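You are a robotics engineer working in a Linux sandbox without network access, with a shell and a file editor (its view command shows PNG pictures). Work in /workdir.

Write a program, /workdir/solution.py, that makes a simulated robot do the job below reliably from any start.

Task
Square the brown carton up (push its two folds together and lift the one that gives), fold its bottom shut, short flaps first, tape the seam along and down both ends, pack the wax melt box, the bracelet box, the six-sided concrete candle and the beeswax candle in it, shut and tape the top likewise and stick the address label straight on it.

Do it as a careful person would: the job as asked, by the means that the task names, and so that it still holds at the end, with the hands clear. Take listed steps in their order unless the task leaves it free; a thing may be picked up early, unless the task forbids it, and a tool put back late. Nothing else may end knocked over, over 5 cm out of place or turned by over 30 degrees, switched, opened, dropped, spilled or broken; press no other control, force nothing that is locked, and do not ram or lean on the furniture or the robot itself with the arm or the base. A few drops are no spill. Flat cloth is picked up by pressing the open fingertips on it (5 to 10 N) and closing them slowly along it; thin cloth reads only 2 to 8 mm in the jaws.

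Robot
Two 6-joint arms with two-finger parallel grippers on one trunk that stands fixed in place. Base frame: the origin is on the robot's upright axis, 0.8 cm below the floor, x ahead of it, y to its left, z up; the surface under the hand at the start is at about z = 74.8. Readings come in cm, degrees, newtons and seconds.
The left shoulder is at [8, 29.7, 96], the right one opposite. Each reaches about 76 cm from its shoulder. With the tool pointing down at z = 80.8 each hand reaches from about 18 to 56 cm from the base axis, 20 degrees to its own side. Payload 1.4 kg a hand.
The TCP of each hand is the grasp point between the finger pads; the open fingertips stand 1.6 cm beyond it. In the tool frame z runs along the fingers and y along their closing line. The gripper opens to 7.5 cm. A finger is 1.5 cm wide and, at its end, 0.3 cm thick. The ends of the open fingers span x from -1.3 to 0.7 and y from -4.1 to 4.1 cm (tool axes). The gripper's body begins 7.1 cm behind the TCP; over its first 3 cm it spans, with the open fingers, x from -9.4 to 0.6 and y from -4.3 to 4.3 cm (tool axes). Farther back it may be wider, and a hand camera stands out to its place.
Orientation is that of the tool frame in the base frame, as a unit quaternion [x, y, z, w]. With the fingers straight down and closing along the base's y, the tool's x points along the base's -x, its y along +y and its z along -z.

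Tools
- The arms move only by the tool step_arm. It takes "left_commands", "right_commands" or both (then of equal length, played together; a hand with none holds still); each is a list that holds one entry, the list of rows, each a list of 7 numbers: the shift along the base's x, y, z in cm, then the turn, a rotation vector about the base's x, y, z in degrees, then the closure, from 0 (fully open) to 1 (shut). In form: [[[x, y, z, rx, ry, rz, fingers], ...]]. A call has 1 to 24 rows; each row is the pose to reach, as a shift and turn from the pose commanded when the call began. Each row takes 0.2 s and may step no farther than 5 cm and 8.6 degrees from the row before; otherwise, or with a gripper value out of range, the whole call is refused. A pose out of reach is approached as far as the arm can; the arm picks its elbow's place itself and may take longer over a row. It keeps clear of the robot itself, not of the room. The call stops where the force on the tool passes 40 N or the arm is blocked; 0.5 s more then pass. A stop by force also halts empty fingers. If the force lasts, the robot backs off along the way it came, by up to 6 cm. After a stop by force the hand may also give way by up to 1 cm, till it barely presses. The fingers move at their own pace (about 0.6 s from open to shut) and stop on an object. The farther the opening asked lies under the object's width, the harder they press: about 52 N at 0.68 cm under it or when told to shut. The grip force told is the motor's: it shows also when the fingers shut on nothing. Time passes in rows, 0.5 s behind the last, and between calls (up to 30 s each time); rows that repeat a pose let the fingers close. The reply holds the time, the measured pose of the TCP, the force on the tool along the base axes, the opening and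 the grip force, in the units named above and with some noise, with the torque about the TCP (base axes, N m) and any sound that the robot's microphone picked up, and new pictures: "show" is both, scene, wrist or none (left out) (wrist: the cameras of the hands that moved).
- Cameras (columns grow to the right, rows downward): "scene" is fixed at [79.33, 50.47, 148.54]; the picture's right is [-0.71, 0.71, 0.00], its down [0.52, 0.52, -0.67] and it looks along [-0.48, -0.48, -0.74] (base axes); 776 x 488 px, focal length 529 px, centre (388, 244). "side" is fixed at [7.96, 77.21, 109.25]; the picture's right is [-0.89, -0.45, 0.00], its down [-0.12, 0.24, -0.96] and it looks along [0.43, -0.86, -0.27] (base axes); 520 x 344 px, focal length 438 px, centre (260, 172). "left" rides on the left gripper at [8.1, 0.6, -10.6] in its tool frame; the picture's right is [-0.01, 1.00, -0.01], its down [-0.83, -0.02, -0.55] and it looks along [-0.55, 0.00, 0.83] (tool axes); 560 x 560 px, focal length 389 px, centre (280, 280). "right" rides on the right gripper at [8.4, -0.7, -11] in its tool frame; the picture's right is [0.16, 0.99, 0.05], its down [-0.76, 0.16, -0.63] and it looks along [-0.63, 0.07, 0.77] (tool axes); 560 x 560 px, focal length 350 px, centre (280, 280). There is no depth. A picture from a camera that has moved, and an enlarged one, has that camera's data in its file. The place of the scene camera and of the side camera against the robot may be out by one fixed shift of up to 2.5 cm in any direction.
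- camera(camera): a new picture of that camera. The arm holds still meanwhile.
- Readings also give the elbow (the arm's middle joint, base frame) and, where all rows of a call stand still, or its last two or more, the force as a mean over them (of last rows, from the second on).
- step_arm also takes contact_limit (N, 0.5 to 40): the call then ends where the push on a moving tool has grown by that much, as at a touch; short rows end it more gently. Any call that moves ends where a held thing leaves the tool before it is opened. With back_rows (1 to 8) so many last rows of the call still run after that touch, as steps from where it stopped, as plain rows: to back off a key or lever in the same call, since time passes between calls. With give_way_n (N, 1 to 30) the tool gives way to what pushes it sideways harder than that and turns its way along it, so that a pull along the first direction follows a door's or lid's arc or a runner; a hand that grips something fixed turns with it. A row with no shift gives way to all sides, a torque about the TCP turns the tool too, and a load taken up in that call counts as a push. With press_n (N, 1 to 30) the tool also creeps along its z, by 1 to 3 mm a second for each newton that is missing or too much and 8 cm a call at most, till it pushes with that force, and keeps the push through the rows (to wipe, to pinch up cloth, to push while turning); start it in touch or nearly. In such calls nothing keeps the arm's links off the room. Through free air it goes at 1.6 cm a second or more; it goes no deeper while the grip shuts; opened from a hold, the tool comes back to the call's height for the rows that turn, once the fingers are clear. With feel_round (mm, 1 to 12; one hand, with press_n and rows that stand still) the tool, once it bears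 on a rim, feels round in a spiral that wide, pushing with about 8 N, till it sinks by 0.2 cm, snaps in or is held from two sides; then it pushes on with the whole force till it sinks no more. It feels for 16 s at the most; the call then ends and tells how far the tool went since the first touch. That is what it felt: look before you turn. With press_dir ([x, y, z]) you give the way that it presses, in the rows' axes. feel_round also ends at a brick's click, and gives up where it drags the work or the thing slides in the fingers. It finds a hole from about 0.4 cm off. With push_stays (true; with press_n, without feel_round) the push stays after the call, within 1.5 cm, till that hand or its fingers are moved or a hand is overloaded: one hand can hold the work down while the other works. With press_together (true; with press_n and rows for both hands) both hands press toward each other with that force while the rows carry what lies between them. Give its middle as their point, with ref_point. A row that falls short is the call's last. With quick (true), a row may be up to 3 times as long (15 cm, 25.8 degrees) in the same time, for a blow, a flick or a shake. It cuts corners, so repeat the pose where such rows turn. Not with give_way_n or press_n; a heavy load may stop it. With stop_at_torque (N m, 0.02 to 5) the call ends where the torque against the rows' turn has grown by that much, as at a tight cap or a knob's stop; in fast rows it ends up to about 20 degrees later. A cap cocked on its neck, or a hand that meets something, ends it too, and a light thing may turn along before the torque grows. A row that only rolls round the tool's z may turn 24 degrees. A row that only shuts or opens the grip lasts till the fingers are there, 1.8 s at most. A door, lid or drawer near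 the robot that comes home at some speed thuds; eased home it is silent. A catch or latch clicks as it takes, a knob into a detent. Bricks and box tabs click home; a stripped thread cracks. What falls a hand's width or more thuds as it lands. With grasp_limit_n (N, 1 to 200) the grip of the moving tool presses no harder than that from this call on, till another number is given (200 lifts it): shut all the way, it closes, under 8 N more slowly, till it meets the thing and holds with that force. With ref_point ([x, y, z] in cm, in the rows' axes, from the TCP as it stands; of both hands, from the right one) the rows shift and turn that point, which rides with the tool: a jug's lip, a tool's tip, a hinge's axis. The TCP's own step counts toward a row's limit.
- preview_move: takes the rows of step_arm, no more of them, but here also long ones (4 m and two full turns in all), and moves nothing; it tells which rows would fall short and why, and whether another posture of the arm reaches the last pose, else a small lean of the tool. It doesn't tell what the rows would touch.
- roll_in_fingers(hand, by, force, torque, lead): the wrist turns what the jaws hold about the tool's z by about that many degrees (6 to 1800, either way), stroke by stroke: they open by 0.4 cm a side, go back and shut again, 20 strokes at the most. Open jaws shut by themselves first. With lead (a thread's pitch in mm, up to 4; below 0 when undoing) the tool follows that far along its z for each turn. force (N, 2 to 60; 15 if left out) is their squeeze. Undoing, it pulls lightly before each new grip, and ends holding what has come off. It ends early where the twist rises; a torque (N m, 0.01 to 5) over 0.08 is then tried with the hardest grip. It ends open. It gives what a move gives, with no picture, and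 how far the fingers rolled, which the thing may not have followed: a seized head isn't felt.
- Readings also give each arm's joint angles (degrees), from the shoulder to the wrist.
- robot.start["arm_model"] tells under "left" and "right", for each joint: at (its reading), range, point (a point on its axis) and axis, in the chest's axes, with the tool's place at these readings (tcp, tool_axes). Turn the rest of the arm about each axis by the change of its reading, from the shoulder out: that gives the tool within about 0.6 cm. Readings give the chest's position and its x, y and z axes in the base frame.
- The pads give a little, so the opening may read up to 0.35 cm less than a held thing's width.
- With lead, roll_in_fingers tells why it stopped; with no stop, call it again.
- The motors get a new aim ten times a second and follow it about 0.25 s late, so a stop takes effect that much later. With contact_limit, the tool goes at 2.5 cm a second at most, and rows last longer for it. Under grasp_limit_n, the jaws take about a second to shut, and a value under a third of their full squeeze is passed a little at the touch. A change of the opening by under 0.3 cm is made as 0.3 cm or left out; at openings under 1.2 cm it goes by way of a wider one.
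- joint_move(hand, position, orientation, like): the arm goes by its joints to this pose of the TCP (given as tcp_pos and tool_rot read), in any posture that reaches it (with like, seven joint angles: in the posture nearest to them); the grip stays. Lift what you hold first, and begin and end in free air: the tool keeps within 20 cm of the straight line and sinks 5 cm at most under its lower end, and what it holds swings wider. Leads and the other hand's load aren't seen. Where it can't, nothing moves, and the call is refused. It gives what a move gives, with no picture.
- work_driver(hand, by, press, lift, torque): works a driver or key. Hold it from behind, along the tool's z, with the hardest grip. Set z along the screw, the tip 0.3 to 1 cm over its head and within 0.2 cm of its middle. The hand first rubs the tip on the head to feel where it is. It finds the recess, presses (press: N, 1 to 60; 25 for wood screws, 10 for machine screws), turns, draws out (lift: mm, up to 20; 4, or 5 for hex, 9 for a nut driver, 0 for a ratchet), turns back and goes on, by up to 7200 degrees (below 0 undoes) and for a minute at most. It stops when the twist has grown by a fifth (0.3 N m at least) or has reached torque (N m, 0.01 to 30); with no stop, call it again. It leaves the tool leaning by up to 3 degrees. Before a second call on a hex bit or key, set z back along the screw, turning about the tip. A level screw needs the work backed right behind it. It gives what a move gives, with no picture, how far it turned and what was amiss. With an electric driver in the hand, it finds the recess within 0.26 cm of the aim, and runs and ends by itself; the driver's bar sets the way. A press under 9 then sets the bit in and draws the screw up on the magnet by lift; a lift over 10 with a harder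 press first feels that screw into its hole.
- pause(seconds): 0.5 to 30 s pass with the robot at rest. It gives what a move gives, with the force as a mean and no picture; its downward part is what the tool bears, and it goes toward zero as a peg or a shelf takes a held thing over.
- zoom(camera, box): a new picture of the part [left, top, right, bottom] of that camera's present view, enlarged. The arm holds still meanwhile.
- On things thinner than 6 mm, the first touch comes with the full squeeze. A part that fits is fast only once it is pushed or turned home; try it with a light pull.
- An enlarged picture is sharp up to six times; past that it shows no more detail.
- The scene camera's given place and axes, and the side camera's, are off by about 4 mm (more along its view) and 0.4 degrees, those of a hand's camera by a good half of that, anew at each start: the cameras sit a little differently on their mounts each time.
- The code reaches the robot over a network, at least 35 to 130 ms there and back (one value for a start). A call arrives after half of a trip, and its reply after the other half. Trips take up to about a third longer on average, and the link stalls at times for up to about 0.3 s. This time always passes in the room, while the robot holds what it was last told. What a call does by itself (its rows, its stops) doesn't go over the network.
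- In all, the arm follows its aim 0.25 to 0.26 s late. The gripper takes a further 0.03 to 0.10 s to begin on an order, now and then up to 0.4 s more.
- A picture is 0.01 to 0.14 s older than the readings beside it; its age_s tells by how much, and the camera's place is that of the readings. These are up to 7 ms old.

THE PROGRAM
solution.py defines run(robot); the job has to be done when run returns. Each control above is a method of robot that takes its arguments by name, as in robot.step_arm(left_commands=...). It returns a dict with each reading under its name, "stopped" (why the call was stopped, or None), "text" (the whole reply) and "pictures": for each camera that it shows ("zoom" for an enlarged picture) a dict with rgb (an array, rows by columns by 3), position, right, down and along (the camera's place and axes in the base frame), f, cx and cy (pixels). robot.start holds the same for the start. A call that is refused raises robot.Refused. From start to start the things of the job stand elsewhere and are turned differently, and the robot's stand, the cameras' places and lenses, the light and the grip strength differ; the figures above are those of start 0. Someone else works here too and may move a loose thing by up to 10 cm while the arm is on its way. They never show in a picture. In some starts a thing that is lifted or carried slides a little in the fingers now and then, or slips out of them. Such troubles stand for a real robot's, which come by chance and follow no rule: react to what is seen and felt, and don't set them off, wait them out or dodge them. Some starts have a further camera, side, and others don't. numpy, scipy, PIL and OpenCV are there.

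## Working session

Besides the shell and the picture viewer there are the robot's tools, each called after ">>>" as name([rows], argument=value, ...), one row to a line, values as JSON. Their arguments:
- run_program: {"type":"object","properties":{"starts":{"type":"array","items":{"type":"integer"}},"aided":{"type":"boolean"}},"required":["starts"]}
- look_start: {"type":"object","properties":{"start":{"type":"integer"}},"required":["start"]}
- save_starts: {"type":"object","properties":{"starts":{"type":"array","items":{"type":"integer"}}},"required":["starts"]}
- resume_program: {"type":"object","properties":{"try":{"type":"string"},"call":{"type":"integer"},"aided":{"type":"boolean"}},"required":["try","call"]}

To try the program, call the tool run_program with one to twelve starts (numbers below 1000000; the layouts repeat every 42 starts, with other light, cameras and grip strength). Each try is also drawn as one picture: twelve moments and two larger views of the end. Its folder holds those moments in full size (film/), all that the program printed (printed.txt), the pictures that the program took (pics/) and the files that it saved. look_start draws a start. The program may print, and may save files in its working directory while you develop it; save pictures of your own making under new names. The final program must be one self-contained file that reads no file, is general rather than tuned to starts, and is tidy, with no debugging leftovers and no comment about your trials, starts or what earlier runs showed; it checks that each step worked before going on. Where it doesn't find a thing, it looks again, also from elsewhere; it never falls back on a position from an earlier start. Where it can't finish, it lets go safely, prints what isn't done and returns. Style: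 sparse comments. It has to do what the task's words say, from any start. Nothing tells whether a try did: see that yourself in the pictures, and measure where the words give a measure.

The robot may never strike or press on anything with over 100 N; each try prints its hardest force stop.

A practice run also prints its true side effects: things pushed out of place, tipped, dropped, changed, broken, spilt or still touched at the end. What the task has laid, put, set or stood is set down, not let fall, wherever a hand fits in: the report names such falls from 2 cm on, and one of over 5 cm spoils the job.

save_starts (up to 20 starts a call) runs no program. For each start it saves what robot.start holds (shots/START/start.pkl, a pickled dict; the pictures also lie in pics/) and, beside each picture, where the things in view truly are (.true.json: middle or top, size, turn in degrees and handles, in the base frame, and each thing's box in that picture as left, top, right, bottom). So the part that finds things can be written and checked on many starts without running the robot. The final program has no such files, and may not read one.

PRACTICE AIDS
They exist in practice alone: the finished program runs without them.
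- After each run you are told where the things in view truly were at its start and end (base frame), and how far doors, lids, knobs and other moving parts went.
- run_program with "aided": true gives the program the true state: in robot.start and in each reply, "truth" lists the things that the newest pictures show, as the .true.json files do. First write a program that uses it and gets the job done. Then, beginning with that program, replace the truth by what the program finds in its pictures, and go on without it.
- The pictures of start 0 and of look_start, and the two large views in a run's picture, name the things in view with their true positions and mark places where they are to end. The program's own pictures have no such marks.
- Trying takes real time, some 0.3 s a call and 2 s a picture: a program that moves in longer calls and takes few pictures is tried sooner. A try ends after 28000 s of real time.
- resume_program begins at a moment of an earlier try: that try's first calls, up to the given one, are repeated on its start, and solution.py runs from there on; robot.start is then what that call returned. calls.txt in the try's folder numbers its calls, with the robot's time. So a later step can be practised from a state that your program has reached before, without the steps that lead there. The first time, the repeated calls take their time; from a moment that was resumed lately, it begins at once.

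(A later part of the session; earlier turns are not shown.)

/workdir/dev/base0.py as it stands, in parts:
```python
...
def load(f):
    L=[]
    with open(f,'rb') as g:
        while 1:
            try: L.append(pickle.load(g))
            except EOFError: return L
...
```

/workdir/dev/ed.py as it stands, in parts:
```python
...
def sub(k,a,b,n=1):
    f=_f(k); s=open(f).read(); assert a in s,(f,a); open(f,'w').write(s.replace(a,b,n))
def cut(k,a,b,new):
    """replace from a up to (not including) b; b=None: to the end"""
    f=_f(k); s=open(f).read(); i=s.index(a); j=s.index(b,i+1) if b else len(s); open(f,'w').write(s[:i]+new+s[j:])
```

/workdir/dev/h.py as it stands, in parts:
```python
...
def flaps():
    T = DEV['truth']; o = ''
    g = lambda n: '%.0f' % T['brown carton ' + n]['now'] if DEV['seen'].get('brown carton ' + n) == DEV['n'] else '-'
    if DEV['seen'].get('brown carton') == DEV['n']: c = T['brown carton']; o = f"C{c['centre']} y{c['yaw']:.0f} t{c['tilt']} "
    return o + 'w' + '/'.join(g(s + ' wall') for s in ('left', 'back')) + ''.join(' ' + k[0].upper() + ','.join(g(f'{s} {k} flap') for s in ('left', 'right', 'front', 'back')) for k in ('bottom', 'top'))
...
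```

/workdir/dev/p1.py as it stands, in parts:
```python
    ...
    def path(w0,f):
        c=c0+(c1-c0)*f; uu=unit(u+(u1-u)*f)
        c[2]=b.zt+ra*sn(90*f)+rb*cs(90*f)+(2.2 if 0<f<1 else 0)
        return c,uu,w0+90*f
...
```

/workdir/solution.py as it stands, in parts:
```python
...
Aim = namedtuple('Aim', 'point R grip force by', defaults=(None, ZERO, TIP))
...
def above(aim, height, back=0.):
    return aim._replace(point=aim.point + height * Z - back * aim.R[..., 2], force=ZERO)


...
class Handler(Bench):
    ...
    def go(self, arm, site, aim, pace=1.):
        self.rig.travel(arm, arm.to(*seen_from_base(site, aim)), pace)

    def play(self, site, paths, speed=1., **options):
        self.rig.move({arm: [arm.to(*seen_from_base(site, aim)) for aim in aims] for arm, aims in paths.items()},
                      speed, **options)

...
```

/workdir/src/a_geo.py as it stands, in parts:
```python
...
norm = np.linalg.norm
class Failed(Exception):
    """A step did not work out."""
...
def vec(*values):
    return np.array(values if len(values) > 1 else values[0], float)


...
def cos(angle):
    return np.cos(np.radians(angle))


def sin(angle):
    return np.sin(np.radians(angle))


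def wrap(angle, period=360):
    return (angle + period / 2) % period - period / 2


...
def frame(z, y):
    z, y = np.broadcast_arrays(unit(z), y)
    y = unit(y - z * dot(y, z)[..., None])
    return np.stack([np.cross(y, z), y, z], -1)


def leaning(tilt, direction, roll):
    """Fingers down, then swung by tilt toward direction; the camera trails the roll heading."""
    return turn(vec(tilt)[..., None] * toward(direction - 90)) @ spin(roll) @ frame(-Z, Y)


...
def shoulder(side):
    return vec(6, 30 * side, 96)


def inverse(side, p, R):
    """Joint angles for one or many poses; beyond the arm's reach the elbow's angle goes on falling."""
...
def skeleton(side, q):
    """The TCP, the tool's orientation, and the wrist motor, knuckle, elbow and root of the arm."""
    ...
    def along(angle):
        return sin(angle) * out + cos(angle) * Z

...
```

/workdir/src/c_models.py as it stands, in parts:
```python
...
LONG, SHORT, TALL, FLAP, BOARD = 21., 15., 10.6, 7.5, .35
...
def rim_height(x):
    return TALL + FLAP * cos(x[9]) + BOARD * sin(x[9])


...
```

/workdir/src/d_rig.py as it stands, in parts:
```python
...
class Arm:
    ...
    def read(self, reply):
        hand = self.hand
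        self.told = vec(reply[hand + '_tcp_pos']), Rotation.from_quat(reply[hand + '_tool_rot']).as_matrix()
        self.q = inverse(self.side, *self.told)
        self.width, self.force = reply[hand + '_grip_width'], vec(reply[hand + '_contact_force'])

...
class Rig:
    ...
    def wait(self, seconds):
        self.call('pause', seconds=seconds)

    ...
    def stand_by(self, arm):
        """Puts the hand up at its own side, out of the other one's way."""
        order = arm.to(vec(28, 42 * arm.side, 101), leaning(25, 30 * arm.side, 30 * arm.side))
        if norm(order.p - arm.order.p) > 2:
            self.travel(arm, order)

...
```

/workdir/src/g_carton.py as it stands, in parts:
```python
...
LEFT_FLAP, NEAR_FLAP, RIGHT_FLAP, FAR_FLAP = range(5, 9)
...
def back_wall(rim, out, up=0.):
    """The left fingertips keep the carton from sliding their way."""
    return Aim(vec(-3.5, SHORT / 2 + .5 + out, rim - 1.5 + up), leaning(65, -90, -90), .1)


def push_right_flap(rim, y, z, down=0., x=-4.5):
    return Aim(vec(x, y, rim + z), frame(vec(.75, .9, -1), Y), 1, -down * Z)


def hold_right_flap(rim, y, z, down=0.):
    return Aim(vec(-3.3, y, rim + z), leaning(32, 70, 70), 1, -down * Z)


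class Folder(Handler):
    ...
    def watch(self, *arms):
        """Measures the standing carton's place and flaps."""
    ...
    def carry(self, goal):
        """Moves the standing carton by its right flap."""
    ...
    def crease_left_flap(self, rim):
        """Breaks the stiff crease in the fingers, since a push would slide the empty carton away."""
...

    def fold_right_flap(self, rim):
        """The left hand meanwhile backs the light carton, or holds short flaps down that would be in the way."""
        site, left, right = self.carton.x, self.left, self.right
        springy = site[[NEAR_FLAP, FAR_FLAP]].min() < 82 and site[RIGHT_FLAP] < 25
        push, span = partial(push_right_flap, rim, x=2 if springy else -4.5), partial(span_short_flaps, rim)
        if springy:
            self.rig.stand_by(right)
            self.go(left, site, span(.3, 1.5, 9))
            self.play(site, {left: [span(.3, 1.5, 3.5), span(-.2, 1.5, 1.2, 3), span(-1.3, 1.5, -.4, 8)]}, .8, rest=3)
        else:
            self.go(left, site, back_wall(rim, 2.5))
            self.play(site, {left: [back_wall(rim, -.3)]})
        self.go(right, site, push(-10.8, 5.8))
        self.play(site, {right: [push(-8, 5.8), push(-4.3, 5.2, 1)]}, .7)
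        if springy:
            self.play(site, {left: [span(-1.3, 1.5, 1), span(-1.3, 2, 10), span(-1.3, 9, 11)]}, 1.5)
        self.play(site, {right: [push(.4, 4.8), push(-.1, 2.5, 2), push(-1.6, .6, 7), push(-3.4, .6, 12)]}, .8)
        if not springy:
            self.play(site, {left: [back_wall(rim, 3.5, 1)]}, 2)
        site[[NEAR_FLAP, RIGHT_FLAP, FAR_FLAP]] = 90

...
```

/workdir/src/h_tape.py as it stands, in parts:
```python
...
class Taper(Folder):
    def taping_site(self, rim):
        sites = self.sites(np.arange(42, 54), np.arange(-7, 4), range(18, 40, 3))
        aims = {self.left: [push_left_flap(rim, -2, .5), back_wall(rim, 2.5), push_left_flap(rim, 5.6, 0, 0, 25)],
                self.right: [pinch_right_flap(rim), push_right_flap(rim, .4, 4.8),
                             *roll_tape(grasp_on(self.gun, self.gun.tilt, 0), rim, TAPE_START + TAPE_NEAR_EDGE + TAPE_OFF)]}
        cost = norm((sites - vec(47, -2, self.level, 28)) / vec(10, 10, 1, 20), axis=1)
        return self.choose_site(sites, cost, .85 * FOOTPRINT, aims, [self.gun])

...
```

```bash
cd /workdir && cat dev/ed.py dev/b.sh dev/s.sh dev/f.sh dev/t.sh dev/l.sh; cat src/c_models.py; sed -n 1,147p src/a_geo.py
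```

```text
import glob
def _f(k): return glob.glob(f'/workdir/src/{k}_*.py')[0] if len(k)==1 else k
def sub(k,a,b,n=1):
    f=_f(k); s=open(f).read(); assert a in s,(f,a); open(f,'w').write(s.replace(a,b,n))
def cut(k,a,b,new):
    """replace from a up to (not including) b; b=None: to the end"""
    f=_f(k); s=open(f).read(); i=s.index(a); j=s.index(b,i+1) if b else len(s); open(f,'w').write(s[:i]+new+s[j:])
#!/bin/bash
# b.sh LAST : dev build; b.sh final : clean build
cd /workdir; cat src/[a-z]_*.py > solution.py
if [ "$1" = final ]; then sed -i '/^ *log(.*)$/d' solution.py; else cat dev/h.py $2 >> solution.py; echo "LAST = ${1:-99}" >> solution.py; fi
python3 -m py_compile solution.py; python3 -m pyflakes solution.py 2>/dev/null | grep -v "imported but\|redefinition"; wc -l solution.py
#!/bin/bash
# s.sh RUN : steps and troubles
for d in /workdir/runs/$1_start*; do echo -n "#${d##*start} "; grep "== \|TROUBLE\|Error" $d/log.txt | sed 's/ == / /; s/(the readings.*//; s/; the commanded.*//; s/stopped in row//; s/the force on the tool passed its limit at//' | awk '/TROUBLE|Error/{printf "[%s] ",$0;next}{printf "%s:%s@%s ",$3,$1,$2}'; echo; done
#!/bin/bash
# f.sh RUN START FROMCALL TOCALL [width]: compact log between calls
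awk -v a=$3 -v b=$4 '$1+0>=a && $1+0<=b' /workdir/runs/$1_start$2/log.txt | grep -v "look:\|stand_by\|^  File\|^    " | sed 's/  */ /g; s/\[ /[/g; s/ \]/]/g; s/, /,/g; s/ [0-9]*s / /; s/ w0.00//g; s/ t9[01] w[-0-9]*\/[-0-9]*//; s/(the readings.*//' | sed "${6:-s/x/x/}" | cut -c1-${5:-170}
#!/bin/bash
/workdir/dev/l.sh $1 $2 $3 $4 300 | awk '/ roll:| tape:/{h=""; if($NF~/rip|snap/)h=$NF; for(i=1;i<=NF;i++){if($i~/^C\[/)c=$i" "$(i+1); if($i~/^T/)t=$i; if($i~/^m-?[0-9]/)m=$i; if($i~/^gap/)m=m" "$i}} / roller /{$2="";$3="";print $0,m,c,t,h} /STOP|Failed|watch|inhand/'
#!/bin/bash
# l.sh RUN START FROMSTEP [TOSTEP] [width]
awk "/== $3 /{p=1} /== ${4:-99} /{p=0} p" /workdir/runs/$1_start$2/log.txt | grep -v "^  File\|^    \|^$\|Traceback" | sed 's/  */ /g; s/\[ /[/g; s/ \]/]/g; s/, /,/g' | cut -c1-${5:-210}


# ---------------------------------------------------------------- the things

LONG, SHORT, TALL, FLAP, BOARD = 21., 15., 10.6, 7.5, .35
FLAT = 2.1
TABLE_DEPTH, TABLE_WIDTH = 69.5, 119.5
ROLLER, ROLLER_RADIUS = vec(14.15, -5.05, 0), 1.2


def carton_panels(corner, upper, lower):
    """The carton about its middle; flap angles go round from the +y wall, counter-clockwise."""
    skew = toward(corner) * SHORT / 2
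    ring = vec(LONG / 2 * X + skew, -LONG / 2 * X + skew, -LONG / 2 * X - skew, LONG / 2 * X - skew)
    shape = []
    for k in range(4):
        start, run = ring[k], ring[(k + 1) % 4] - ring[k]
        along = unit(run)
        inward = np.cross(Z, along)
        rim = TALL / 2 - BOARD * (k % 2)
        shape.append(block(start - rim * Z, run, 2 * rim * Z, -BOARD * inward))
        for up, angle in ((Z, upper[k]), (-Z, lower[k])):
            out, normal = up * cos(angle) + inward * sin(angle), up * sin(angle) - inward * cos(angle)
            shape.append(block(start + rim * up + .25 * along, run - .5 * along, FLAP * out, BOARD * normal))
    return shape


def upright(shape, x):
    """Every model starts with the parameters x, y, z and yaw."""
    return placed(shape, x[:3], spin(x[3]))


def attitude(x):
    return Rotation.from_euler('ZYX', x[3:6], degrees=True).as_matrix()


def rigid(parts, x):
    """Goes on with pitch, roll and scale."""
    return placed(parts, x[:3], attitude(x) * x[6])


def lying_carton(x):
    """By the wall that it lies on, heading from the left fold to the right one, and its corner angle."""
    middle = BOARD * Z + SHORT / 2 * vec(cos(x[4]), 0, sin(x[4]))
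    return upright(placed(carton_panels(x[4], [0] * 4, [0] * 4), middle, turn(90 * X)), x)


def rim_height(x):
    return TALL + FLAP * cos(x[9]) + BOARD * sin(x[9])


def standing_carton(x):
    """Goes on with the corner angle, the four upper flaps and the lower ones."""
    return upright(carton_panels(x[4], x[5:9], [x[9]] * 4), x[:4] + vec(0, 0, rim_height(x) - TALL / 2, 0))


def label_shape(x):
    return upright([cuboid(-5.7, 5.7, -3.8, 3.8, -.03, 0), cuboid(4.25, 5.7, -3.8, 3.8, 0, .01)], x)


def feeder_shape(x):
    return upright([cuboid(-2.4, 8.3, -5.87, 5.87, -7.4, -.25)], x) + label_shape(x)


def table_shape(x):
    return upright([cuboid(0, TABLE_DEPTH, -TABLE_WIDTH / 2, TABLE_WIDTH / 2, -.05, 0)], x)


def furniture_shape(x):
    """The table, and the room that the instruction card at its back may take."""
    return upright([cuboid(0, TABLE_DEPTH, -TABLE_WIDTH / 2, TABLE_WIDTH / 2, -20, 0),
                    prism(vec([45, -40, 0], [68, -40, 0], [68, -40, 29], [58, -40, 29]), 80 * Y)], x)


def box_parts(length, width, height):
    a, b = length / 2, width / 2
    return [cuboid(-a, a, -b, b, 0, height), cuboid(-.88 * a, .88 * a, -.82 * b, .82 * b, height, height + .01)]


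def hex_parts(length, width, height):
    return [column(0, 0, length / 2, 0, height, 6), column(0, 0, .415 * width, height, height + .01, 6)]


def pillar_parts(_, width, height):
    return [column(0, 0, width / 2, 0, height, 16)]


GUN_PARTS = [column(3.7, .87, 5.36, -2.45, 2.35, 24), column(3.7, .87, 3.68, 2.4, 2.45, 20),
             column(3.7, .87, 1.5, 2.7, 2.75, 10), column(*ROLLER[:2], ROLLER_RADIUS, -2.4, 2.5, 10),
             cuboid(-15.1, -2.3, -2.9, -.92, -1.58, 1.25)]
"""Sets up, packs, tapes and labels a folding carton with two arms. Units: cm, degrees, N."""
import re
from collections import namedtuple
from functools import partial

import cv2
import numpy as np
from scipy.optimize import least_squares
from scipy.sparse.csgraph import shortest_path
from scipy.spatial import KDTree
from scipy.spatial.distance import cdist
from scipy.spatial.transform import Rotation

X, Y, Z = np.eye(3)
ZERO = np.zeros(3)
norm = np.linalg.norm


class Failed(Exception):
    """A step did not work out."""


# ---------------------------------------------------------------- geometry

def vec(*values):
    return np.array(values if len(values) > 1 else values[0], float)


def unit(v):
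    return v / norm(v, axis=-1, keepdims=True)


def dot(a, b):
    return (a * b).sum(-1)


def cos(angle):
    return np.cos(np.radians(angle))


def sin(angle):
    return np.sin(np.radians(angle))


def wrap(angle, period=360):
    return (angle + period / 2) % period - period / 2


def toward(angle):
    return np.stack([cos(angle), sin(angle), 0 * cos(angle)], -1)


def heading(v):
    return np.degrees(np.arctan2(v[..., 1], v[..., 0]))


def turn(rotvec):
    return Rotation.from_rotvec(rotvec.reshape(-1, 3), degrees=True).as_matrix().reshape(*rotvec.shape, 3)


def turn_of(R):
    return Rotation.from_matrix(R).as_rotvec(degrees=True)


def spin(angle):
    return turn(np.multiply.outer(angle, Z))


def frame(z, y):
    z, y = np.broadcast_arrays(unit(z), y)
    y = unit(y - z * dot(y, z)[..., None])
    return np.stack([np.cross(y, z), y, z], -1)


def leaning(tilt, direction, roll):
    """Fingers down, then swung by tilt toward direction; the camera trails the roll heading."""
    return turn(vec(tilt)[..., None] * toward(direction - 90)) @ spin(roll) @ frame(-Z, Y)


def grid(*axes):
    return [values.ravel() for values in np.meshgrid(*map(vec, axes))]


# ---------------------------------------------------------------- arm model

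TIP = 1.6 * Z
UPPER_ARM, FOREARM, FOREARM_BEND = 26.4, np.hypot(24.5, 6), np.degrees(np.arctan2(6, 24.5))
JOINT_LOW, JOINT_HIGH = vec(-110, -42, 28, -85, 5, -115), vec(100, 115, 152, 85, 175, 115)
JOINT_STIFFNESS = vec(280, 200, 200, 14, 14, 11) * np.radians(100)


def shoulder(side):
    return vec(6, 30 * side, 96)


def inverse(side, p, R):
    """Joint angles for one or many poses; beyond the arm's reach the elbow's angle goes on falling."""
    x, y, z = R[..., 0], R[..., 1], R[..., 2]
    wrist = p - 4.4 * x - 16.63 * z - shoulder(side)
    swing = heading(wrist)
    out, across = toward(swing), toward(swing + 90)
    pitch = (np.degrees(np.arctan2(dot(z, out), z[..., 2])) + 45) % 360 - 45
    up = np.cross(sin(pitch)[..., None] * out + cos(pitch)[..., None] * Z, across)
    reach, rise = dot(wrist, out) - 2 - 7.4 * sin(pitch), wrist[..., 2] - 7.4 * cos(pitch)
    straight = (reach ** 2 + rise ** 2 - UPPER_ARM ** 2 - FOREARM ** 2) / (2 * UPPER_ARM * FOREARM)
    bend = np.degrees(np.arccos(np.clip(straight, -1, 1))) - 30 * np.maximum(straight - 1, 0)
    lift = np.degrees(np.arctan2(reach, rise) - np.arctan2(FOREARM * sin(bend), UPPER_ARM + FOREARM * cos(bend)))
    elbow = bend + FOREARM_BEND
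    return np.stack([-side * swing, lift, elbow, pitch - lift - elbow,
                     90 + side * np.degrees(np.arcsin(np.clip(dot(z, across), -1, 1))),
                     -side * np.degrees(np.arctan2(dot(y, up), -dot(x, up)))], -1)


def margin(q):
    """How many degrees the joints stay from their ends."""
    return np.minimum(q - JOINT_LOW, JOINT_HIGH - q).min(-1)


def skeleton(side, q):
    """The TCP, the tool's orientation, and the wrist motor, knuckle, elbow and root of the arm."""
    out, across = toward(-side * q[..., 0]), toward(90 - side * q[..., 0])
    lift, bend, flex, yaw, roll = (q[..., i, None] for i in range(1, 6))
    pitch, yaw, roll = lift + bend + flex, side * (yaw - 90), -side * roll

    def along(angle):
        return sin(angle) * out + cos(angle) * Z

    root = shoulder(side) + 2 * out
    elbow = root + UPPER_ARM * along(lift)
    knuckle = elbow + FOREARM * along(lift + bend - FOREARM_BEND)
    wrist, up = knuckle + 7.4 * along(pitch), along(pitch - 90)
    z, level = along(pitch) * cos(yaw) + across * sin(yaw), across * cos(yaw) - along(pitch) * sin(yaw)
    x, y = level * sin(roll) - up * cos(roll), level * cos(roll) + up * sin(roll)
    return wrist + 4.4 * x + 16.63 * z, np.stack([x, y, z], -1), (wrist + 4.5 * up, knuckle, elbow, root)


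def hand_balls(opening):
    """Spheres (x, y, z, radius) in the tool frame that cover the fingers, body and camera."""
    balls = [(x, side * (opening / 2 + r), z, r)
             for side in (-1, 1)
             for z, back, r in ((1.3, -1.1, .25), (0, -2.1, .5), (-1.5, -3, .75), (-3, -4.4, 1), (-4.6, -7, 1.15))
             for x in np.linspace(back, .6 - r, 2 + int(-back / 2))]
    balls += [(x, y, -6.7, 1.5) for x in (-8.4, -5.9, -3.4, -.9)
              for y in np.linspace(-1, 1, 4) * max(2.7, opening / 2 + 1.2)]
    balls += [(-4.4, 0, z, 2.9) for z in (-10, -13, -16, -19)]
    balls += [(x, 0, -12, .6) for x in (0, 2, 4, 6)] + [(8.5, 0, -11.5, 1.9)]
    return vec(balls)
```

```bash
cd /workdir && cat > /tmp/e.py <<'EOF'
import sys; sys.path.insert(0,'/workdir/dev')
from ed import *
sub('g','''def push_right_flap(rim, y, z, down=0., x=-4.5):
    return Aim(vec(x, y, rim + z), frame(vec(.75, .9, -1), Y), 1, -down * Z)


def hold_right_flap(rim, y, z, down=0.):
    return Aim(vec(-3.3, y, rim + z), leaning(32, 70, 70), 1, -down * Z)
''','''def push_right_flap(rim, y, z, down=0.):
    return Aim(vec(-4.5, y, rim + z), frame(vec(.75, .9, -1), Y), 1, -down * Z)


def hold_right_flap(rim, y, z, down=0.):
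    return Aim(vec(-3.3, y, rim + z), leaning(32, 70, 70), 1, -down * Z)


def on_right_flap(angle, radius):
    """The y and the height of a point on its outer face."""
    return radius * sin(angle) - BOARD * cos(angle) - SHORT / 2, radius * cos(angle) + BOARD * sin(angle)


def press_right_edge(rim, angle, push=0.):
    """The underside of the right fingers on the flap's edge."""
    return Aim(vec(3, *on_right_flap(angle, FLAP)) + rim * Z, leaning(np.interp(angle, (40, 85), (68, 38)), 60, 265), 1,
               push * vec(0, np.interp(angle, (20, 45), (.35, .1)), -.9), vec(-3.2, 0, -.9))
''')
cut('g','    def fold_right_flap(self, rim):',None,'''    def plough_right_flap(self, rim):
        """The left hand meanwhile backs the light carton."""
        site, left, right = self.carton.x, self.left, self.right
        push, hold = partial(push_right_flap, rim), partial(hold_right_flap, rim)
        self.go(left, site, back_wall(rim, 2.5))
        self.play(site, {left: [back_wall(rim, -.3)]})
        self.go(right, site, push(-10.8, 5.8))
        self.play(site, {right: [push(-8, 5.8), push(-4.3, 5.2, 1)]}, .7)
        self.play(site, {right: [push(.4, 4.8), push(-.1, 2.5, 2), push(-1.6, .6, 7), push(-3.4, .6, 12)]}, .8)
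        self.play(site, {left: [back_wall(rim, 3.5, 1)]}, 2)
        self.play(site, {right: [push(-4.4, 1, 1), hold(-4.8, 1, 1), hold(-3.6, .3, 17)]})

    def trap_short_flaps(self, rim):
        """The left hand holds both springy short flaps down until the right long flap leans over them."""
        site, left, right = self.carton.x, self.left, self.right
        span, press, start = partial(span_short_flaps, rim), partial(press_right_edge, rim), site[RIGHT_FLAP]
        self.rig.stand_by(right)
        self.go(left, site, span(.3, 1.5, 9))
        self.play(site, {left: [span(.3, 1.5, 3.5), span(-.2, 1.5, 1.2, 3), span(-1.3, 1.5, -.4, 8)]}, .8, rest=3)
        self.go(right, site, above(press(start), 2.5))
        self.play(site, {right: [press(start), *(press(angle, 7.5) for angle in np.linspace(start, max(start, 28), 4))]}, .7)
        self.play(site, {left: [span(-1.3, 1.5, 1), span(-3, 2, 5), span(-5, 2.5, 10), span(-5, 10, 11)]}, 1.5)
        self.play(site, {right: [press(angle, 5.5) for angle in (45, 60, 75, 88)]}, .7)
        self.rig.wait(5)
        self.play(site, {right: [press(75, 3), press(62, 1), press(50), above(press(48), 4)]})
        site[[NEAR_FLAP, RIGHT_FLAP, FAR_FLAP]] = 86, 48, 86
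        self.watch(left, right)
        if self.carton.x[RIGHT_FLAP] < 30:
            raise Failed('the long flap does not get over the short ones')

    def lower_right_flap(self, rim):
        """Follows the leaning flap's arc, since a finger that slides on it drags the carton along."""
        site, hold = self.carton.x, partial(hold_right_flap, rim)
        arc = [hold(*on_right_flap(angle, 3.9), down) for angle, down in np.linspace((site[RIGHT_FLAP], 0), (90, 17), 5)]
        self.go(self.right, site, above(arc[0], 0, 4))
        self.play(site, {self.right: arc}, .7)

    def fold_left_flap(self, rim):
        """The right hand meanwhile keeps its flap and the carton down."""
        carton, left, right = self.carton, self.left, self.right
        site, push, hold = carton.x, partial(push_left_flap, rim), partial(hold_right_flap, rim)
        site[[NEAR_FLAP, RIGHT_FLAP, FAR_FLAP]] = 90
        self.watch(left)
        self.go(left, carton.x, push(11, 6.4, 0, 62))
        self.play(carton.x, {left: [push(8, 6.4, 0, 62), push(4.5, 6.3, 0, 66), push(1.5, 6), push(0, 5), push(-1.6, 3.5),
                                    push(-2.4, .6, 3), push(-2.4, -.1, 14)]}, .7)
        self.play(site, {right: [hold(-3.6, .6), hold(-4.4, 3), push_right_flap(rim, -7.6, 10)]}, 1.5)
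        self.play(carton.x, {left: [push(-2.4, -.1, 14, roll=28)]})
        carton.x[LEFT_FLAP] = 90

    def fold_long_flaps(self):
        """Ends with the left fingers across both flaps."""
        carton = self.carton
        rim = rim_height(carton.x) + .1
        self.carry(self.taping_site(rim))
        if carton.x[[NEAR_FLAP, FAR_FLAP]].min() < 78 and carton.x[RIGHT_FLAP] < 30:
            self.trap_short_flaps(rim)
        elif carton.x[[LEFT_FLAP, RIGHT_FLAP]].max() < 18:
            self.crease_left_flap(rim)
        (self.plough_right_flap if carton.x[RIGHT_FLAP] < 30 else self.lower_right_flap)(rim)
        self.fold_left_flap(rim)
        self.seat = carton.x
        self.watch(self.right)
        moved = wrap(carton.x - self.seat)
        if carton.x[[LEFT_FLAP, RIGHT_FLAP]].min() < 78 or norm(moved[:2]) > 3 or abs(moved[3]) > 10:
            raise Failed('the long flaps are not shut')
''')
EOF
python3 /tmp/e.py && dev/b.sh 13; python3 - <<'EOF'
import pickle
f=open('/workdir/runs/069_start15/rec.pkl','rb')
while True:
    try: n,tool,k,r=pickle.load(f)
    except EOFError: break
    for key in r:
        if 'out of reach' in key: print(n, repr(key), repr(r[key]), r['stopped']); print(r['text'][:600])
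EOF
```

```text
2054 solution.py
228 'right hand out of reach, approached as far as the arm can' "row 1 (row 1: the arm can't take that pose from this posture; short by 0.0 cm and 3.0 degrees)" None
time_s: 475.1
left_tcp_pos: [40.65, 10.6, 99.5]
left_tool_rot: [0.444, 0.871, -0.09, 0.188]
left_contact_force: [6.4, -4.0, 2.3]
left_mean force: [5.98, -3.72, 2.52]
left_torque: [0.05, -0.07, 0.08]
left_grip_width: 0.0
left_grip_force: 43.0
left_joint angles: [27.7, 15.8, 0.0, 83.5, 58.6, 80.1, -24.3]
left_elbow: [14.1, 25.69, 121.4]
right_tcp_pos: [40.13, -30.8, 75.97]
right_tool_rot: [0.57, 0.741, -0.219, 0.279]
right_contact_force: [0.4, 0.2, 0.1]
right_mean force: [0.14, -0.09, 0.33]
right_torque: [0.02, 0.01, 0.01]
right_grip_width: 4.97
right_grip_force: 0.0
right_joint angles: [11.7, 3
```

>>> resume_program(try="069_start12", call=420, aided=true)

```text
start 12: the program ran to its end; ended at 1003 s after 78 calls; force stops 0; side effects: parcel carton front top is still touched; parcel tape gun is still touched; picture: runs/071_start12/film.png
truly, at the start (base frame, cm): brown carton middle [50.4, 17.7, 74.2], turned -124.0 degrees; wax melt box middle [55.1, 44.9, 75.3], turned -83.0 degrees; brown carton inside top [46.5, 20.3, 81.8], turned -124.0 degrees; bracelet box middle [67.8, 42.5, 75.5], turned -145.0 degrees; six-sided concrete candle middle [68.4, 34.1, 76.1], turned 65.0 degrees; beeswax candle middle [48.0, 52.2, 77.8], turned -32.0 degrees; address label middle [51.3, -36.8, 81.5], turned -96.0 degrees; brown carton right bottom flap middle [33.1, 7.5, 74.4], turned to -0.0 degrees (shut 90.0, open 0.0); brown carton back bottom flap middle [34.5, 10.3, 75.1], turned to 0.0 degrees (shut 90.0, open 0.0); brown carton right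 wall middle [40.4, 2.7, 74.4], turned to 2.0 degrees (shut 90.0, open 0.0); brown carton back wall middle [42.1, 5.2, 75.1], turned to 178.0 degrees (shut 90.0, open 0.0); brown carton left bottom flap middle [44.8, 25.0, 74.8], turned to 0.0 degrees (shut 90.0, open 0.0); brown carton right top flap middle [47.7, -2.2, 74.4], turned to -0.0 degrees (shut 90.0, open 0.0); brown carton front bottom flap middle [42.8, 22.7, 74.2], turned to 0.0 degrees (shut 90.0, open 0.0); brown carton back top flap middle [49.7, 0.1, 75.1], turned to 0.0 degrees (shut 90.0, open 0.0); red tape gun middle [45.5, -20.4, 76.9], turned 5.0 degrees
truly, at the end (base frame, cm): brown carton middle [43.0, 4.0, 79.5], turned 36.0 degrees; address label middle [51.3, -36.8, 81.5], turned -96.0 degrees; brown carton front top flap middle [45.2, 0.9, 84.8], turned to 90.3 degrees (shut 90.0, open 0.0); red tape gun middle [28.9, -16.1, 94.8], turned 38.0 degrees; brown carton right top flap middle [53.0, 1.8, 84.4], turned to 90.0 degrees (shut 90.0, open 0.0); brown carton left top flap middle [41.9, -6.3, 84.4], turned to 90.0 degrees (shut 90.0, open 0.0); brown carton back top flap middle [49.7, -5.4, 84.8], turned to 90.3 degrees (shut 90.0, open 0.0); brown carton right wall middle [56.1, 4.0, 79.5], turned to 89.8 degrees (shut 90.0, open 0.0); brown carton left wall middle [38.8, -8.5, 79.5], turned to 89.8 degrees (shut 90.0, open 0.0); brown carton back wall middle [52.0, -8.5, 79.5], turned to 90.2 degrees (shut 90.0, open 0.0); label feeder middle [53.8, -37.0, 77.7], turned -96.0 degrees; carton leaflet middle [84.6, 2.3, 87.3], turned -96.0 degrees
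truly, parts that move: brown carton right bottom flap turns from 90 (shut) to 0 (open) degrees: -0 at the start, -0 to 90 on the way, 89.7 at the end; brown carton back bottom flap turns from 90 (shut) to 0 (open) degrees: 0 at the start, 0 to 90.3 on the way, 90.2 at the end; brown carton right wall turns from 90 (shut) to 0 (open) degrees: 2 at the start, 2 to 89.8 on the way, 89.8 at the end; brown carton back wall turns from 90 (shut) to 0 (open) degrees: 178 at the start, 90.2 to 178 on the way, 90.2 at the end; brown carton left bottom flap turns from 90 (shut) to 0 (open) degrees: 0 at the start, 0 to 90 on the way, 89.9 at the end; brown carton right top flap turns from 90 (shut) to 0 (open) degrees: -0 at the start, -0 to 92 on the way, 90 at the end; brown carton front bottom flap turns from 90 (shut) to 0 (open) degrees: 0 at the start, 0 to 90.3 on the way, 90.1 at the end; brown carton back top flap turns from 90 (shut) to 0 (open) degrees: 0 at the start, -2.3 to 90.3 on the way, 90.3 at the end
FAILED 12 tape Failed("right hand out of reach, approached as far as the arm can: row 2 (row 2: the arm would meet the robot's body; short by 0.8 cm and 3.0 degrees)")
cpu 7 s, 237 MB
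```

```bash
cd /workdir && dev/s.sh 071; dev/f.sh 071 12 420 470 170
```

```text
#12 11:420@827s 12:464@934s [498 1003s !!TROUBLE right hand out of reach, approached as far as the arm can: row 2 (row 2: the arm would meet the robot's body; short by 0.8 cm and 3.0 degrees)] 
420 == 11 fold_long_flaps
420 site [49. -4. 73.77 33.] flaw 0.0 cost 0.4 [30. 9. 46.] [59. 41. 24. 32. 34. 12. 14. 14. 22.]
422 carry:1545 R[48.6 2.5 94.7] F[-11 -6 -3] w4.98 m19 C[32.4,4.4,79.5] y91 B90,90,-,90 T54,54,-0,-1 
423 carry:1546 R[48.3 5. 88.7] F[0 0 3] w4.98 m29 C[32.4,4.4,79.5] y91 B90,90,-,90 T54,54,-0,-1 
424 take:1056 R[48.4 5.1 88.5] F[-11 -6 0] w0.29 m29 C[32.5,4.4,79.5] y91 B90,90,-,90 T54,54,-0,-2 
426 carry:1549 R[53.7 -9.6 88.4] F[7 4 3] w0.29 m28 C[43.6,3.4,79.5] y36 B90,-,-,90 T54,54,-0,-2 
427 carry:1551 R[53.7 -9.5 88.4] F[-1 0 1] w0.29 m60 C[43.6,3.4,79.5] y36 B90,-,-,90 T54,54,-0,-2 
428 release:1067 R[53.7 -9.5 88.4] F[2 1 0] w3.99 m60 C[43.6,3.4,79.5] y36 B90,-,-,90 T54,54,-0,-1 
429 carry:1553 R[51.8 -11. 94.3] F[-2 0 -4] w3.99 m56 C[43.6,3.4,79.5] y36 B90,-,-,90 T54,54,-0,-1 
434 watch 0.61 [48.5 -3.3 73.8 35.4 89.7 -0.6 53.6 -1.4 54.8 90.] ERR[0.5 -0.4 -0.1] -1 C[43.6,3.4,79.5] y36 B90,90,90,90 T54,54,-0,-1
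437 trap_short_flaps:1590 L[52.9 2. 94.9] F[-1 -1 2] m14 C[43.6,3.4,79.5] y36 B90,90,90,90 T54,54,-0,-1 
438 trap_short_flaps:1591 L[51.7 1.4 84.6] F[3 1 7] m14 C[43.5,3.4,79.5] y36 B90,90,90,90 T98,92,-0,-1 
439 trap_short_flaps:1592 R[54. -4.9 96.3] F[-13 1 0] m16 C[43.5,3.4,79.5] y36 B90,90,90,90 T98,92,-0,-1 
440 trap_short_flaps:1593 R[51.5 -1.7 93.] F[8 -2 6] m17 gap2.0 C[43.5,3.3,79.5] y36 B90,90,90,90 T98,92,-0,28 
441 trap_short_flaps:1594 L[43.7 5.7 96.3] F[4 -7 0] m11 C[43.5,3.3,79.5] y36 B90,90,90,90 T84,84,-0,28 
442 trap_short_flaps:1595 R[48.7 2.4 85.4] F[-8 -1 5] m24 gap2.5 C[42.9,4.0,79.5] y36 B90,90,90,90 T89,89,-0,82 
444 trap_short_flaps:1597 R[50.6 0.1 94.8] F[1 2 -4] m24 C[43.0,4.0,79.5] y36 B90,90,90,90 T86,87,-0,45 
449 watch 0.55 [47.8 -2.6 73.8 35.7 89.5 1.4 86.9 43.7 86.9 90.] ERR[0.4 -0.4 -0.1] -0 C[43.0,4.0,79.5] y36 B-,90,90,90 T86,87,-0,45
451 lower_right_flap:1607 R[48.7 -10.6 91.4] F[1 0 1] m7 C[43.0,4.0,79.5] y36 B-,90,90,90 T86,87,-0,45 
452 lower_right_flap:1608 R[46.8 -8.1 84.4] F[-2 -4 24] m17 C[43.0,4.0,79.5] y36 B-,90,90,90 T90,90,-0,90 
455 watch 0.6 [47.9 -2.7 73.8 35.8 89.4 1.2 91.7 93. 109.7 90.] ERR[0.5 -0.5 -0.1] -0 C[43.0,4.0,79.5] y36 B-,90,90,- T90,90,-0,90
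456 fold_left_flap:1616 L[40.3 5.5 91.1] F[0 0 3] m14 C[43.0,4.0,79.5] y36 B-,90,90,- T90,90,-0,90 
458 fold_left_flap:1617 L[48. -5.5 84.4] F[-1 2 17] m20 gap1.2 C[43.0,4.0,79.5] y36 B-,90,90,- T90,90,87,90 
459 fold_left_flap:1619 R[48.5 -11.6 94.4] F[10 0 1] m18 C[43.0,4.0,79.5] y36 B-,90,90,- T90,90,87,90 
460 fold_left_flap:1620 L[47.7 -5.7 84.5] F[-4 2 20] m27 C[43.0,4.0,79.5] y36 B-,90,90,- T90,90,90,90 
463 watch 0.58 [48.2 -2.8 73.8 35.7 89.5 92.9 113.9 89.3 101.4 90.] ERR[0.7 -0.5 -0.1] -0 C[43.0,4.0,79.5] y36 B-,90,-,- T90,90,90,90
464 == 12 tape
466 see tape gun 0.7 [32.93 -35.56 76.67 282.96 0. 0. 1.] ERR[-0.3 -0.5 -0.2] -1
468 pick:1083 R[29.7 -31.1 80.1] F[1 2 -1] w5.03 m11 C[43.0,4.0,79.5] y36 B-,90,-,- T90,90,90,90 
469 see tape gun 0.62 [32.91 -35.45 76.67 283.18 0. 0. 1.] ERR[-0.3 -0.4 -0.2] -1
469 see tape gun 0.68 [32.91 -35.52 76.67 283.12 0. 0. 1.] ERR[-0.3 -0.4 -0.2] -1
470 pick:1087 R[29.8 -31. 74.8] F[0 0 3] w5.03 m8 C[43.0,4.0,79.5] y36 B-,90,-,- T90,90,90,90 
```

```bash
cd /workdir; dev/t.sh 071 12 12 13; python3 - <<'EOF'
import pickle
f=open('/workdir/runs/071_start12/rec.pkl','rb')
while True:
    try: n,tool,k,r=pickle.load(f)
    except EOFError: break
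    if n>=496: print(n, r['right_tcp_pos'], r['right_tool_rot'], r['right_joint angles'], r['right_elbow'])
EOF
ls runs/071_start12/film
```

```text
476 959s inhand tape gun 0.53 [0.7 -0.1 -0.1 0.1 -0.2 -1.3] ERR[0.5 -0.3 -0.4] -34
477   [14.5 -0.6 2.5] 38 true [14.5 -0.8 2.8] 37 -2 88 f [0 1 1] [0. 0.4 0.] m20 C[43.0,4.0,79.5] y36 T90,90,90,90 
478   [14.6 0.5 -0.9] 44 true [14.6 0.1 -0.6] 44 -8 89 f [1 0 -1] [0. 0.1 0.] m30 C[43.0,4.0,79.5] y36 T90,90,90,90 
479   [14.2 -0. -2.] 51 true [14.2 -0.6 -1.6] 51 -10 89 f [1 1 -3] [-0. 0.1 0.] m31 C[43.0,4.0,79.5] y36 T90,90,90,90 
481   [11.6 0.4 -3.3] 57 true [12.1 -0.1 -2.7] 56 -9 90 f [-5 0 -2] [-0.6 -0.2 0.] m32 C[43.0,4.0,79.5] y36 T90,90,90,90 rip
482   [11.6 0. -2.] 56 true [12.2 -0.3 -1.5] 55 -9 89 f [-9 -1 3] [-0.6 -0.2 0.] m29 C[43.0,4.0,79.5] y36 T90,90,90,90 rip
483   [10.7 0.3 -0.1] 54 true [11.3 -0.1 0.5] 52 -5 90 f [-5 0 0] [-0.6 -0.4 0.] m28 C[43.0,4.0,79.5] y36 T90,90,90,90 rip
484   [9.3 0.8 0.5] 53 true [9.6 0. 1.] 51 -1 92 f [-3 0 -1] [-0.6 -0.8 0.] m26 C[43.0,4.0,79.5] y36 T90,90,90,90 
485   [7.9 0.2 0.4] 50 true [8.3 -0.4 1.] 48 2 92 f [-3 -1 -3] [-0.6 -1. 0.] m25 C[43.0,4.0,79.5] y36 T90,90,90,90 rip
486   [6.7 -0. 0.1] 48 true [7.2 -0.5 1.] 46 2 92 f [-3 -2 -5] [-0.6 -0.9 -0.7] m27 gap2.0 C[43.0,4.0,79.5] y36 T90,90,90,90 
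487   [7.3 -0.1 0.1] 46 true [7.7 -0.5 0.9] 45 2 92 f [-1 -1 -6] [-0.6 -0.9 -0.6] m27 gap2.2 C[43.0,4.0,79.5] y36 T90,90,90,90 
490   [4. 0.1 -0.1] 46 true [4.7 -0.4 1.] 43 2 92 f [-5 -2 -5] [-0.6 -0.9 -0.8] m27 C[43.0,4.0,79.5] y36 T90,90,90,90 rip
491   [0.7 0.1 -0.1] 44 true [1.3 -0.4 0.9] 42 3 92 f [-5 -2 -5] [-0.6 -1. -0.8] m26 gap2.8 C[43.0,4.0,79.5] y36 T90,90,90,90 rip
492   [-3.3 -0. -0.1] 41 true [-2.7 -0.7 0.9] 39 2 92 f [-5 -2 -5] [-0.6 -1. -0.8] m24 gap3.0 C[43.0,4.0,79.5] y36 T90,90,90,90 rip
493   [-6.5 -0.4 -0.2] 34 true [-5.8 -1. 1.] 31 1 91 f [-6 -2 -5] [-0.6 -0.7 -0.9] m21 C[43.0,4.0,79.5] y36 T90,90,90,90 rip,rip
494   [-9.9 -0.4 -0.2] 28 true [-9.5 -0.8 0.8] 26 1 90 f [-6 -2 -5] [-0.6 -0.5 -0.9] m17 C[43.0,4.0,79.5] y36 T90,90,90,90 rip
495   [-9.8 -0.2 -0.1] 27 true [-9.4 -0.7 0.9] 25 1 90 f [0 0 -7] [-0.6 -0.4 -0.8] m17 C[43.0,4.0,79.5] y36 T90,90,90,90 
497   [-11.9 0.3 -0.6] 27 true [-11.5 -0.3 0.2] 26 1 91 f [0 1 -5] [-0.6 -0.6 -0.8] m13 C[43.0,4.0,79.5] y36 T90,90,90,90 
498 1003s roll:1684 !!STOP right hand out of reach,approached as far as the arm can: row 2 (row 2: the arm would meet the robot's body; short by 0.8 cm and 3.0 degrees) R[23.6 -18.2 95.7] F[0 2 -1] w2.18 m8 C[43.0,4.0,79.5] y36 t90 w90/90 B-,90,-,- T90,90,90,90 
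<run_path>.Failed: right hand out of reach,approached as far as the arm can: row 2 (row 2: the arm would meet the robot's body; short by 0.8 cm and 3.0 degrees)
496 [25.82, -17.93, 97.39] [0.144, 0.792, 0.589, -0.069] [-10.9, 7.3, 0.0, 130.8, 64.0, 18.6, -6.2] [11.29, -31.01, 122.2]
497 [23.97, -18.87, 96.95] [0.147, 0.789, 0.591, -0.076] [-14.3, 8.4, 0.0, 132.9, 71.0, 20.0, -16.0] [11.71, -31.4, 122.11]
498 [23.13, -19.44, 96.12] [0.149, 0.802, 0.57, -0.092] [-15.3, 8.9, 0.0, 133.4, 72.0, 23.7, -17.1] [11.89, -31.59, 122.1]
00_825s.png
01_825s.png
02_871s.png
03_871s.png
04_871s.png
05_920s.png
06_920s.png
07_970s.png
08_970s.png
09_970s.png
10_1003s.png
11_1003s.png
```

View /workdir/runs/071_start12/film.png

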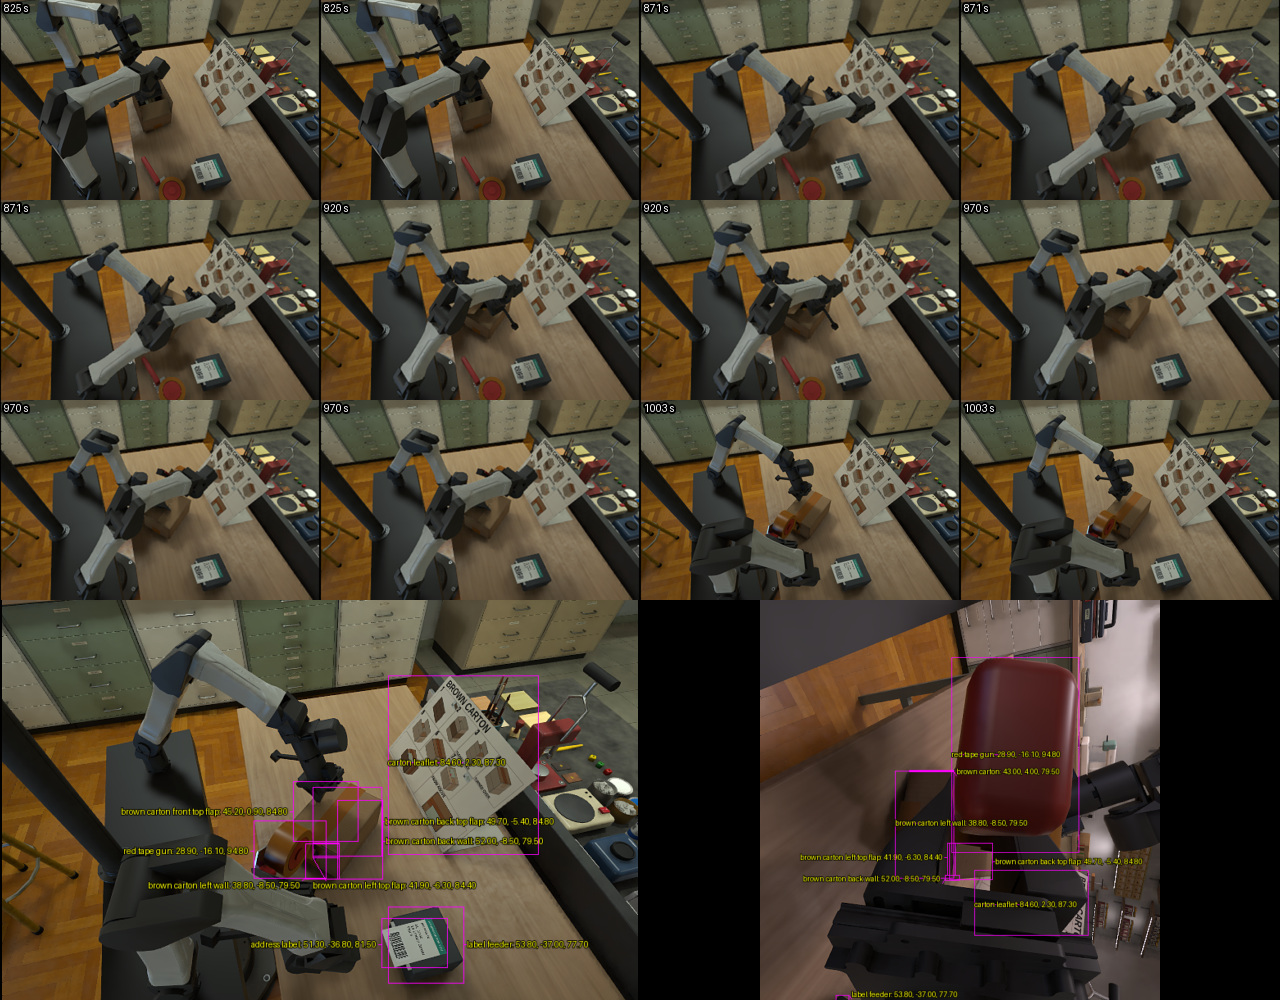

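```bash
cd /workdir && cat > /tmp/a.py <<'EOF'
import pickle,glob
exec(open('/workdir/src/a_geo.py').read())
np.set_printoptions(precision=1,suppress=True,linewidth=200)
rows=[]
for d in sorted(glob.glob('/workdir/runs/0[67]*/rec.pkl')):
    f=open(d,'rb')
    while True:
        try: n,tool,k,r=pickle.load(f)
        except EOFError: break
        for h,s in (('left',1),('right',-1)):
            if h+'_tcp_pos' not in r: continue
            p=vec(r[h+'_tcp_pos']); R=Rotation.from_quat(r[h+'_tool_rot']).as_matrix(); q=inverse(s,p,R)
            _,_,(m,kn,e,root)=skeleton(s,q)
            cam=p+R@vec(8.5,0,-11.5)
            up=np.linspace(root,e,27); 
            msg=[str(r[k])[:110] for k in r if 'out of reach' in k and h in k]
            rows.append((norm(up-cam,axis=1).min(), norm(cam-shoulder(s)),d[14:26],n,h,cam-shoulder(s),q,msg))
rows.sort(key=lambda r:r[0])
seen=set()
for r in rows:
    if (r[2],r[4]) in seen: continue
    seen.add((r[2],r[4])); print('%.1f %.1f'%r[:2],*r[2:])
    if len(seen)>9: break
print()
for r in rows:
    if r[-1]: print('%.1f %.1f'%r[:2],*r[2:])
EOF
python3 /tmp/a.py
```

```text
6.1 11.1 071_start12/ 498 right [8.9 0.9 6.6] [-15.3   8.9 133.4  72.   23.7 -17. ] ["row 2 (row 2: the arm would meet the robot's body; short by 0.8 cm and 3.0 degrees)"]
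7.0 13.6 069_start12/ 205 right [ 5.7  3.5 11.9] [-11.9 -12.  135.7  74.9  17.6  -4.6] []
7.1 12.2 062_start9/r 225 right [8.7 1.7 8.4] [-17.2   1.  134.4  68.5  20.5  -8. ] []
7.2 10.5 068_start12/ 208 right [5.9 4.7 7.3] [ -9.3 -12.  146.2  50.   16.9  10.1] []
7.3 11.9 062_start4/r 249 right [9.2 2.2 7.1] [-13.    4.3 134.5  65.6  18.3  -9.2] []
7.5 12.4 061_start6/r 189 right [9.  1.5 8.5] [-18.1  -0.9 131.4  72.   11.5 -17.5] []
7.7 11.7 061_start9/r 213 right [8.4 3.  7.5] [-13.2  -4.2 137.9  58.   17.2  -0.5] []
7.9 14.0 063_start6/r 205 right [ 5.   4.1 12.5] [-15.7 -20.1 138.4  68.5  14.    5. ] []
7.9 11.6 068_start16/ 252 right [8.2 3.8 7.3] [ -9.4  -5.2 138.8  55.1  18.7   2.8] []
8.0 11.8 068_start9/r 229 right [6.4 4.9 8.7] [-10.1 -13.8 144.8  51.4  18.9  14.9] []

6.1 11.1 071_start12/ 498 right [8.9 0.9 6.6] [-15.3   8.9 133.4  72.   23.7 -17. ] ["row 2 (row 2: the arm would meet the robot's body; short by 0.8 cm and 3.0 degrees)"]
14.1 27.3 061_start6/r 192 right [14.2  4.9 22.8] [ -8.4  -2.5 107.2  86.5  29.2  22.5] ['row 7 (row 7: joint 4 at its end (1 is at the shoulder); short by 1.1 cm and 1.0 degrees)']
14.4 27.4 062_start4/r 254 right [14.9  6.1 22.2] [ -4.7  -0.1 107.9  87.2  33.3  25.2] ['row 3 (row 3: joint 4 at its end (1 is at the shoulder); short by 0.6 cm and 0.0 degrees)']
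15.1 28.0 062_start9/r 230 right [14.6  6.1 23.1] [ -7.   -3.  107.1  86.9  36.   28.8] ['row 3 (row 3: joint 4 at its end (1 is at the shoulder); short by 0.9 cm and 0.0 degrees)']
15.4 28.0 061_start9/r 215 right [12.9  6.8 24. ] [ -5.2  -7.2 108.7  86.9  34.7  30.8] ['row 8 (row 8: joint 4 at its end (1 is at the shoulder); short by 0.7 cm and 1.0 degrees)']
18.4 32.0 068_start16/ 303 left [26.4 -9.5 15.5] [20.8 21.9 65.5 73.4 89.4 -2.5] ['row 2 (row 2: the arm would meet the other arm; short by 1.5 cm and 0.0 degrees)']
18.4 32.1 068_start16/ 302 left [26.4 -9.5 15.5] [20.8 22.  65.3 73.3 89.3 -2.5] ['row 7 (row 7: the arm would meet the other arm; short by 1.5 cm and 0.0 degrees)']
20.7 47.3 069_start12/ 458 right [ 33.   31.9 -11.3] [  55.    96.5   34.6  -89.1  159.5 -119.4] ['row 1 (row 1: joint 4, 6 at its end (1 is at the shoulder); short by 2.4 cm and 5.0 degrees)']
23.2 43.8 068_start12/ 257 right [18.  38.4 10.7] [51.1 47.6 37.5 84.6 98.7 58.2] ['row 16 (row 16: the arm would meet the other arm; short by 1.0 cm and 6.0 degrees)']
23.4 44.1 068_start12/ 259 right [18.2 38.8 10.4] [51.2 48.6 36.3 84.9 99.2 59.2] ['row 2 (row 2: the arm would meet the other arm; short by 0.8 cm and 0.0 degrees)']
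24.0 42.8 068_start4/r 321 right [19.3 36.2 12.3] [48.6 40.7 44.7 78.  98.9 53.8] ['row 14 (row 14: the arm would meet the other arm; short by 0.5 cm and 2.0 degrees)']
25.3 43.6 068_start16/ 301 right [20.7 37.   9.9] [ 47.2  42.8  46.3  79.4 102.5  61.3] ['row 11 (row 11: the arm would meet the other arm; short by 0.9 cm and 8.0 degrees)']
27.7 47.9 068_start12/ 269 right [18.6 42.5 11.9] [51.8 45.3 40.  81.7 98.6 76.4] ['row 7 (row 7: the arm would meet the other arm; short by 1.2 cm and 4.0 degrees)']
29.0 35.0 068_start9/r 435 right [34.6  4.8 -1.5] [  8.6  30.8  86.4  40.7  45.6 -25.9] ['row 10 (row 10: the arm would meet the other arm; short by 0.8 cm and 0.0 degrees)']
29.1 34.9 068_start9/r 463 right [34.5  4.9 -1.6] [  8.6  30.3  87.4  39.3  45.7 -24.8] ['row 10 (row 10: the arm would meet the other arm; short by 0.7 cm and 0.0 degrees)']
29.2 35.1 068_start9/r 407 right [34.7  4.9 -1.7] [  8.9  31.3  86.   41.3  45.  -27.1] ['row 10 (row 10: the arm would meet the other arm; short by 0.8 cm and 0.0 degrees)']
29.9 35.5 068_start4/r 492 right [35.1  4.3 -3.4] [  7.8  32.5  88.1  37.7  45.  -27.4] ['row 10 (row 10: the arm would meet the other arm; short by 0.8 cm and 0.0 degrees)']
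30.1 36.3 068_start4/r 462 right [35.9  4.6 -3.4] [  8.3  34.6  84.7  40.1  44.4 -28.8] ['row 10 (row 10: the arm would meet the other arm; short by 0.7 cm and 0.0 degrees)']
31.9 53.6 068_start4/r 463 left [ 44.7 -29.3   4.4] [  47.4   57.8   61.3   48.9  128.3 -100.8] ['row 1 (row 1: the arm would meet the other arm; short by 0.9 cm and 2.0 degrees)']
35.5 37.3 069_start15/ 228 right [ 30.6  12.7 -17.1] [ 11.7  33.3 120.6  23.9 131.5  86. ] ["row 1 (row 1: the arm can't take that pose from this posture; short by 0.0 cm and 3.0 degrees)"]
```

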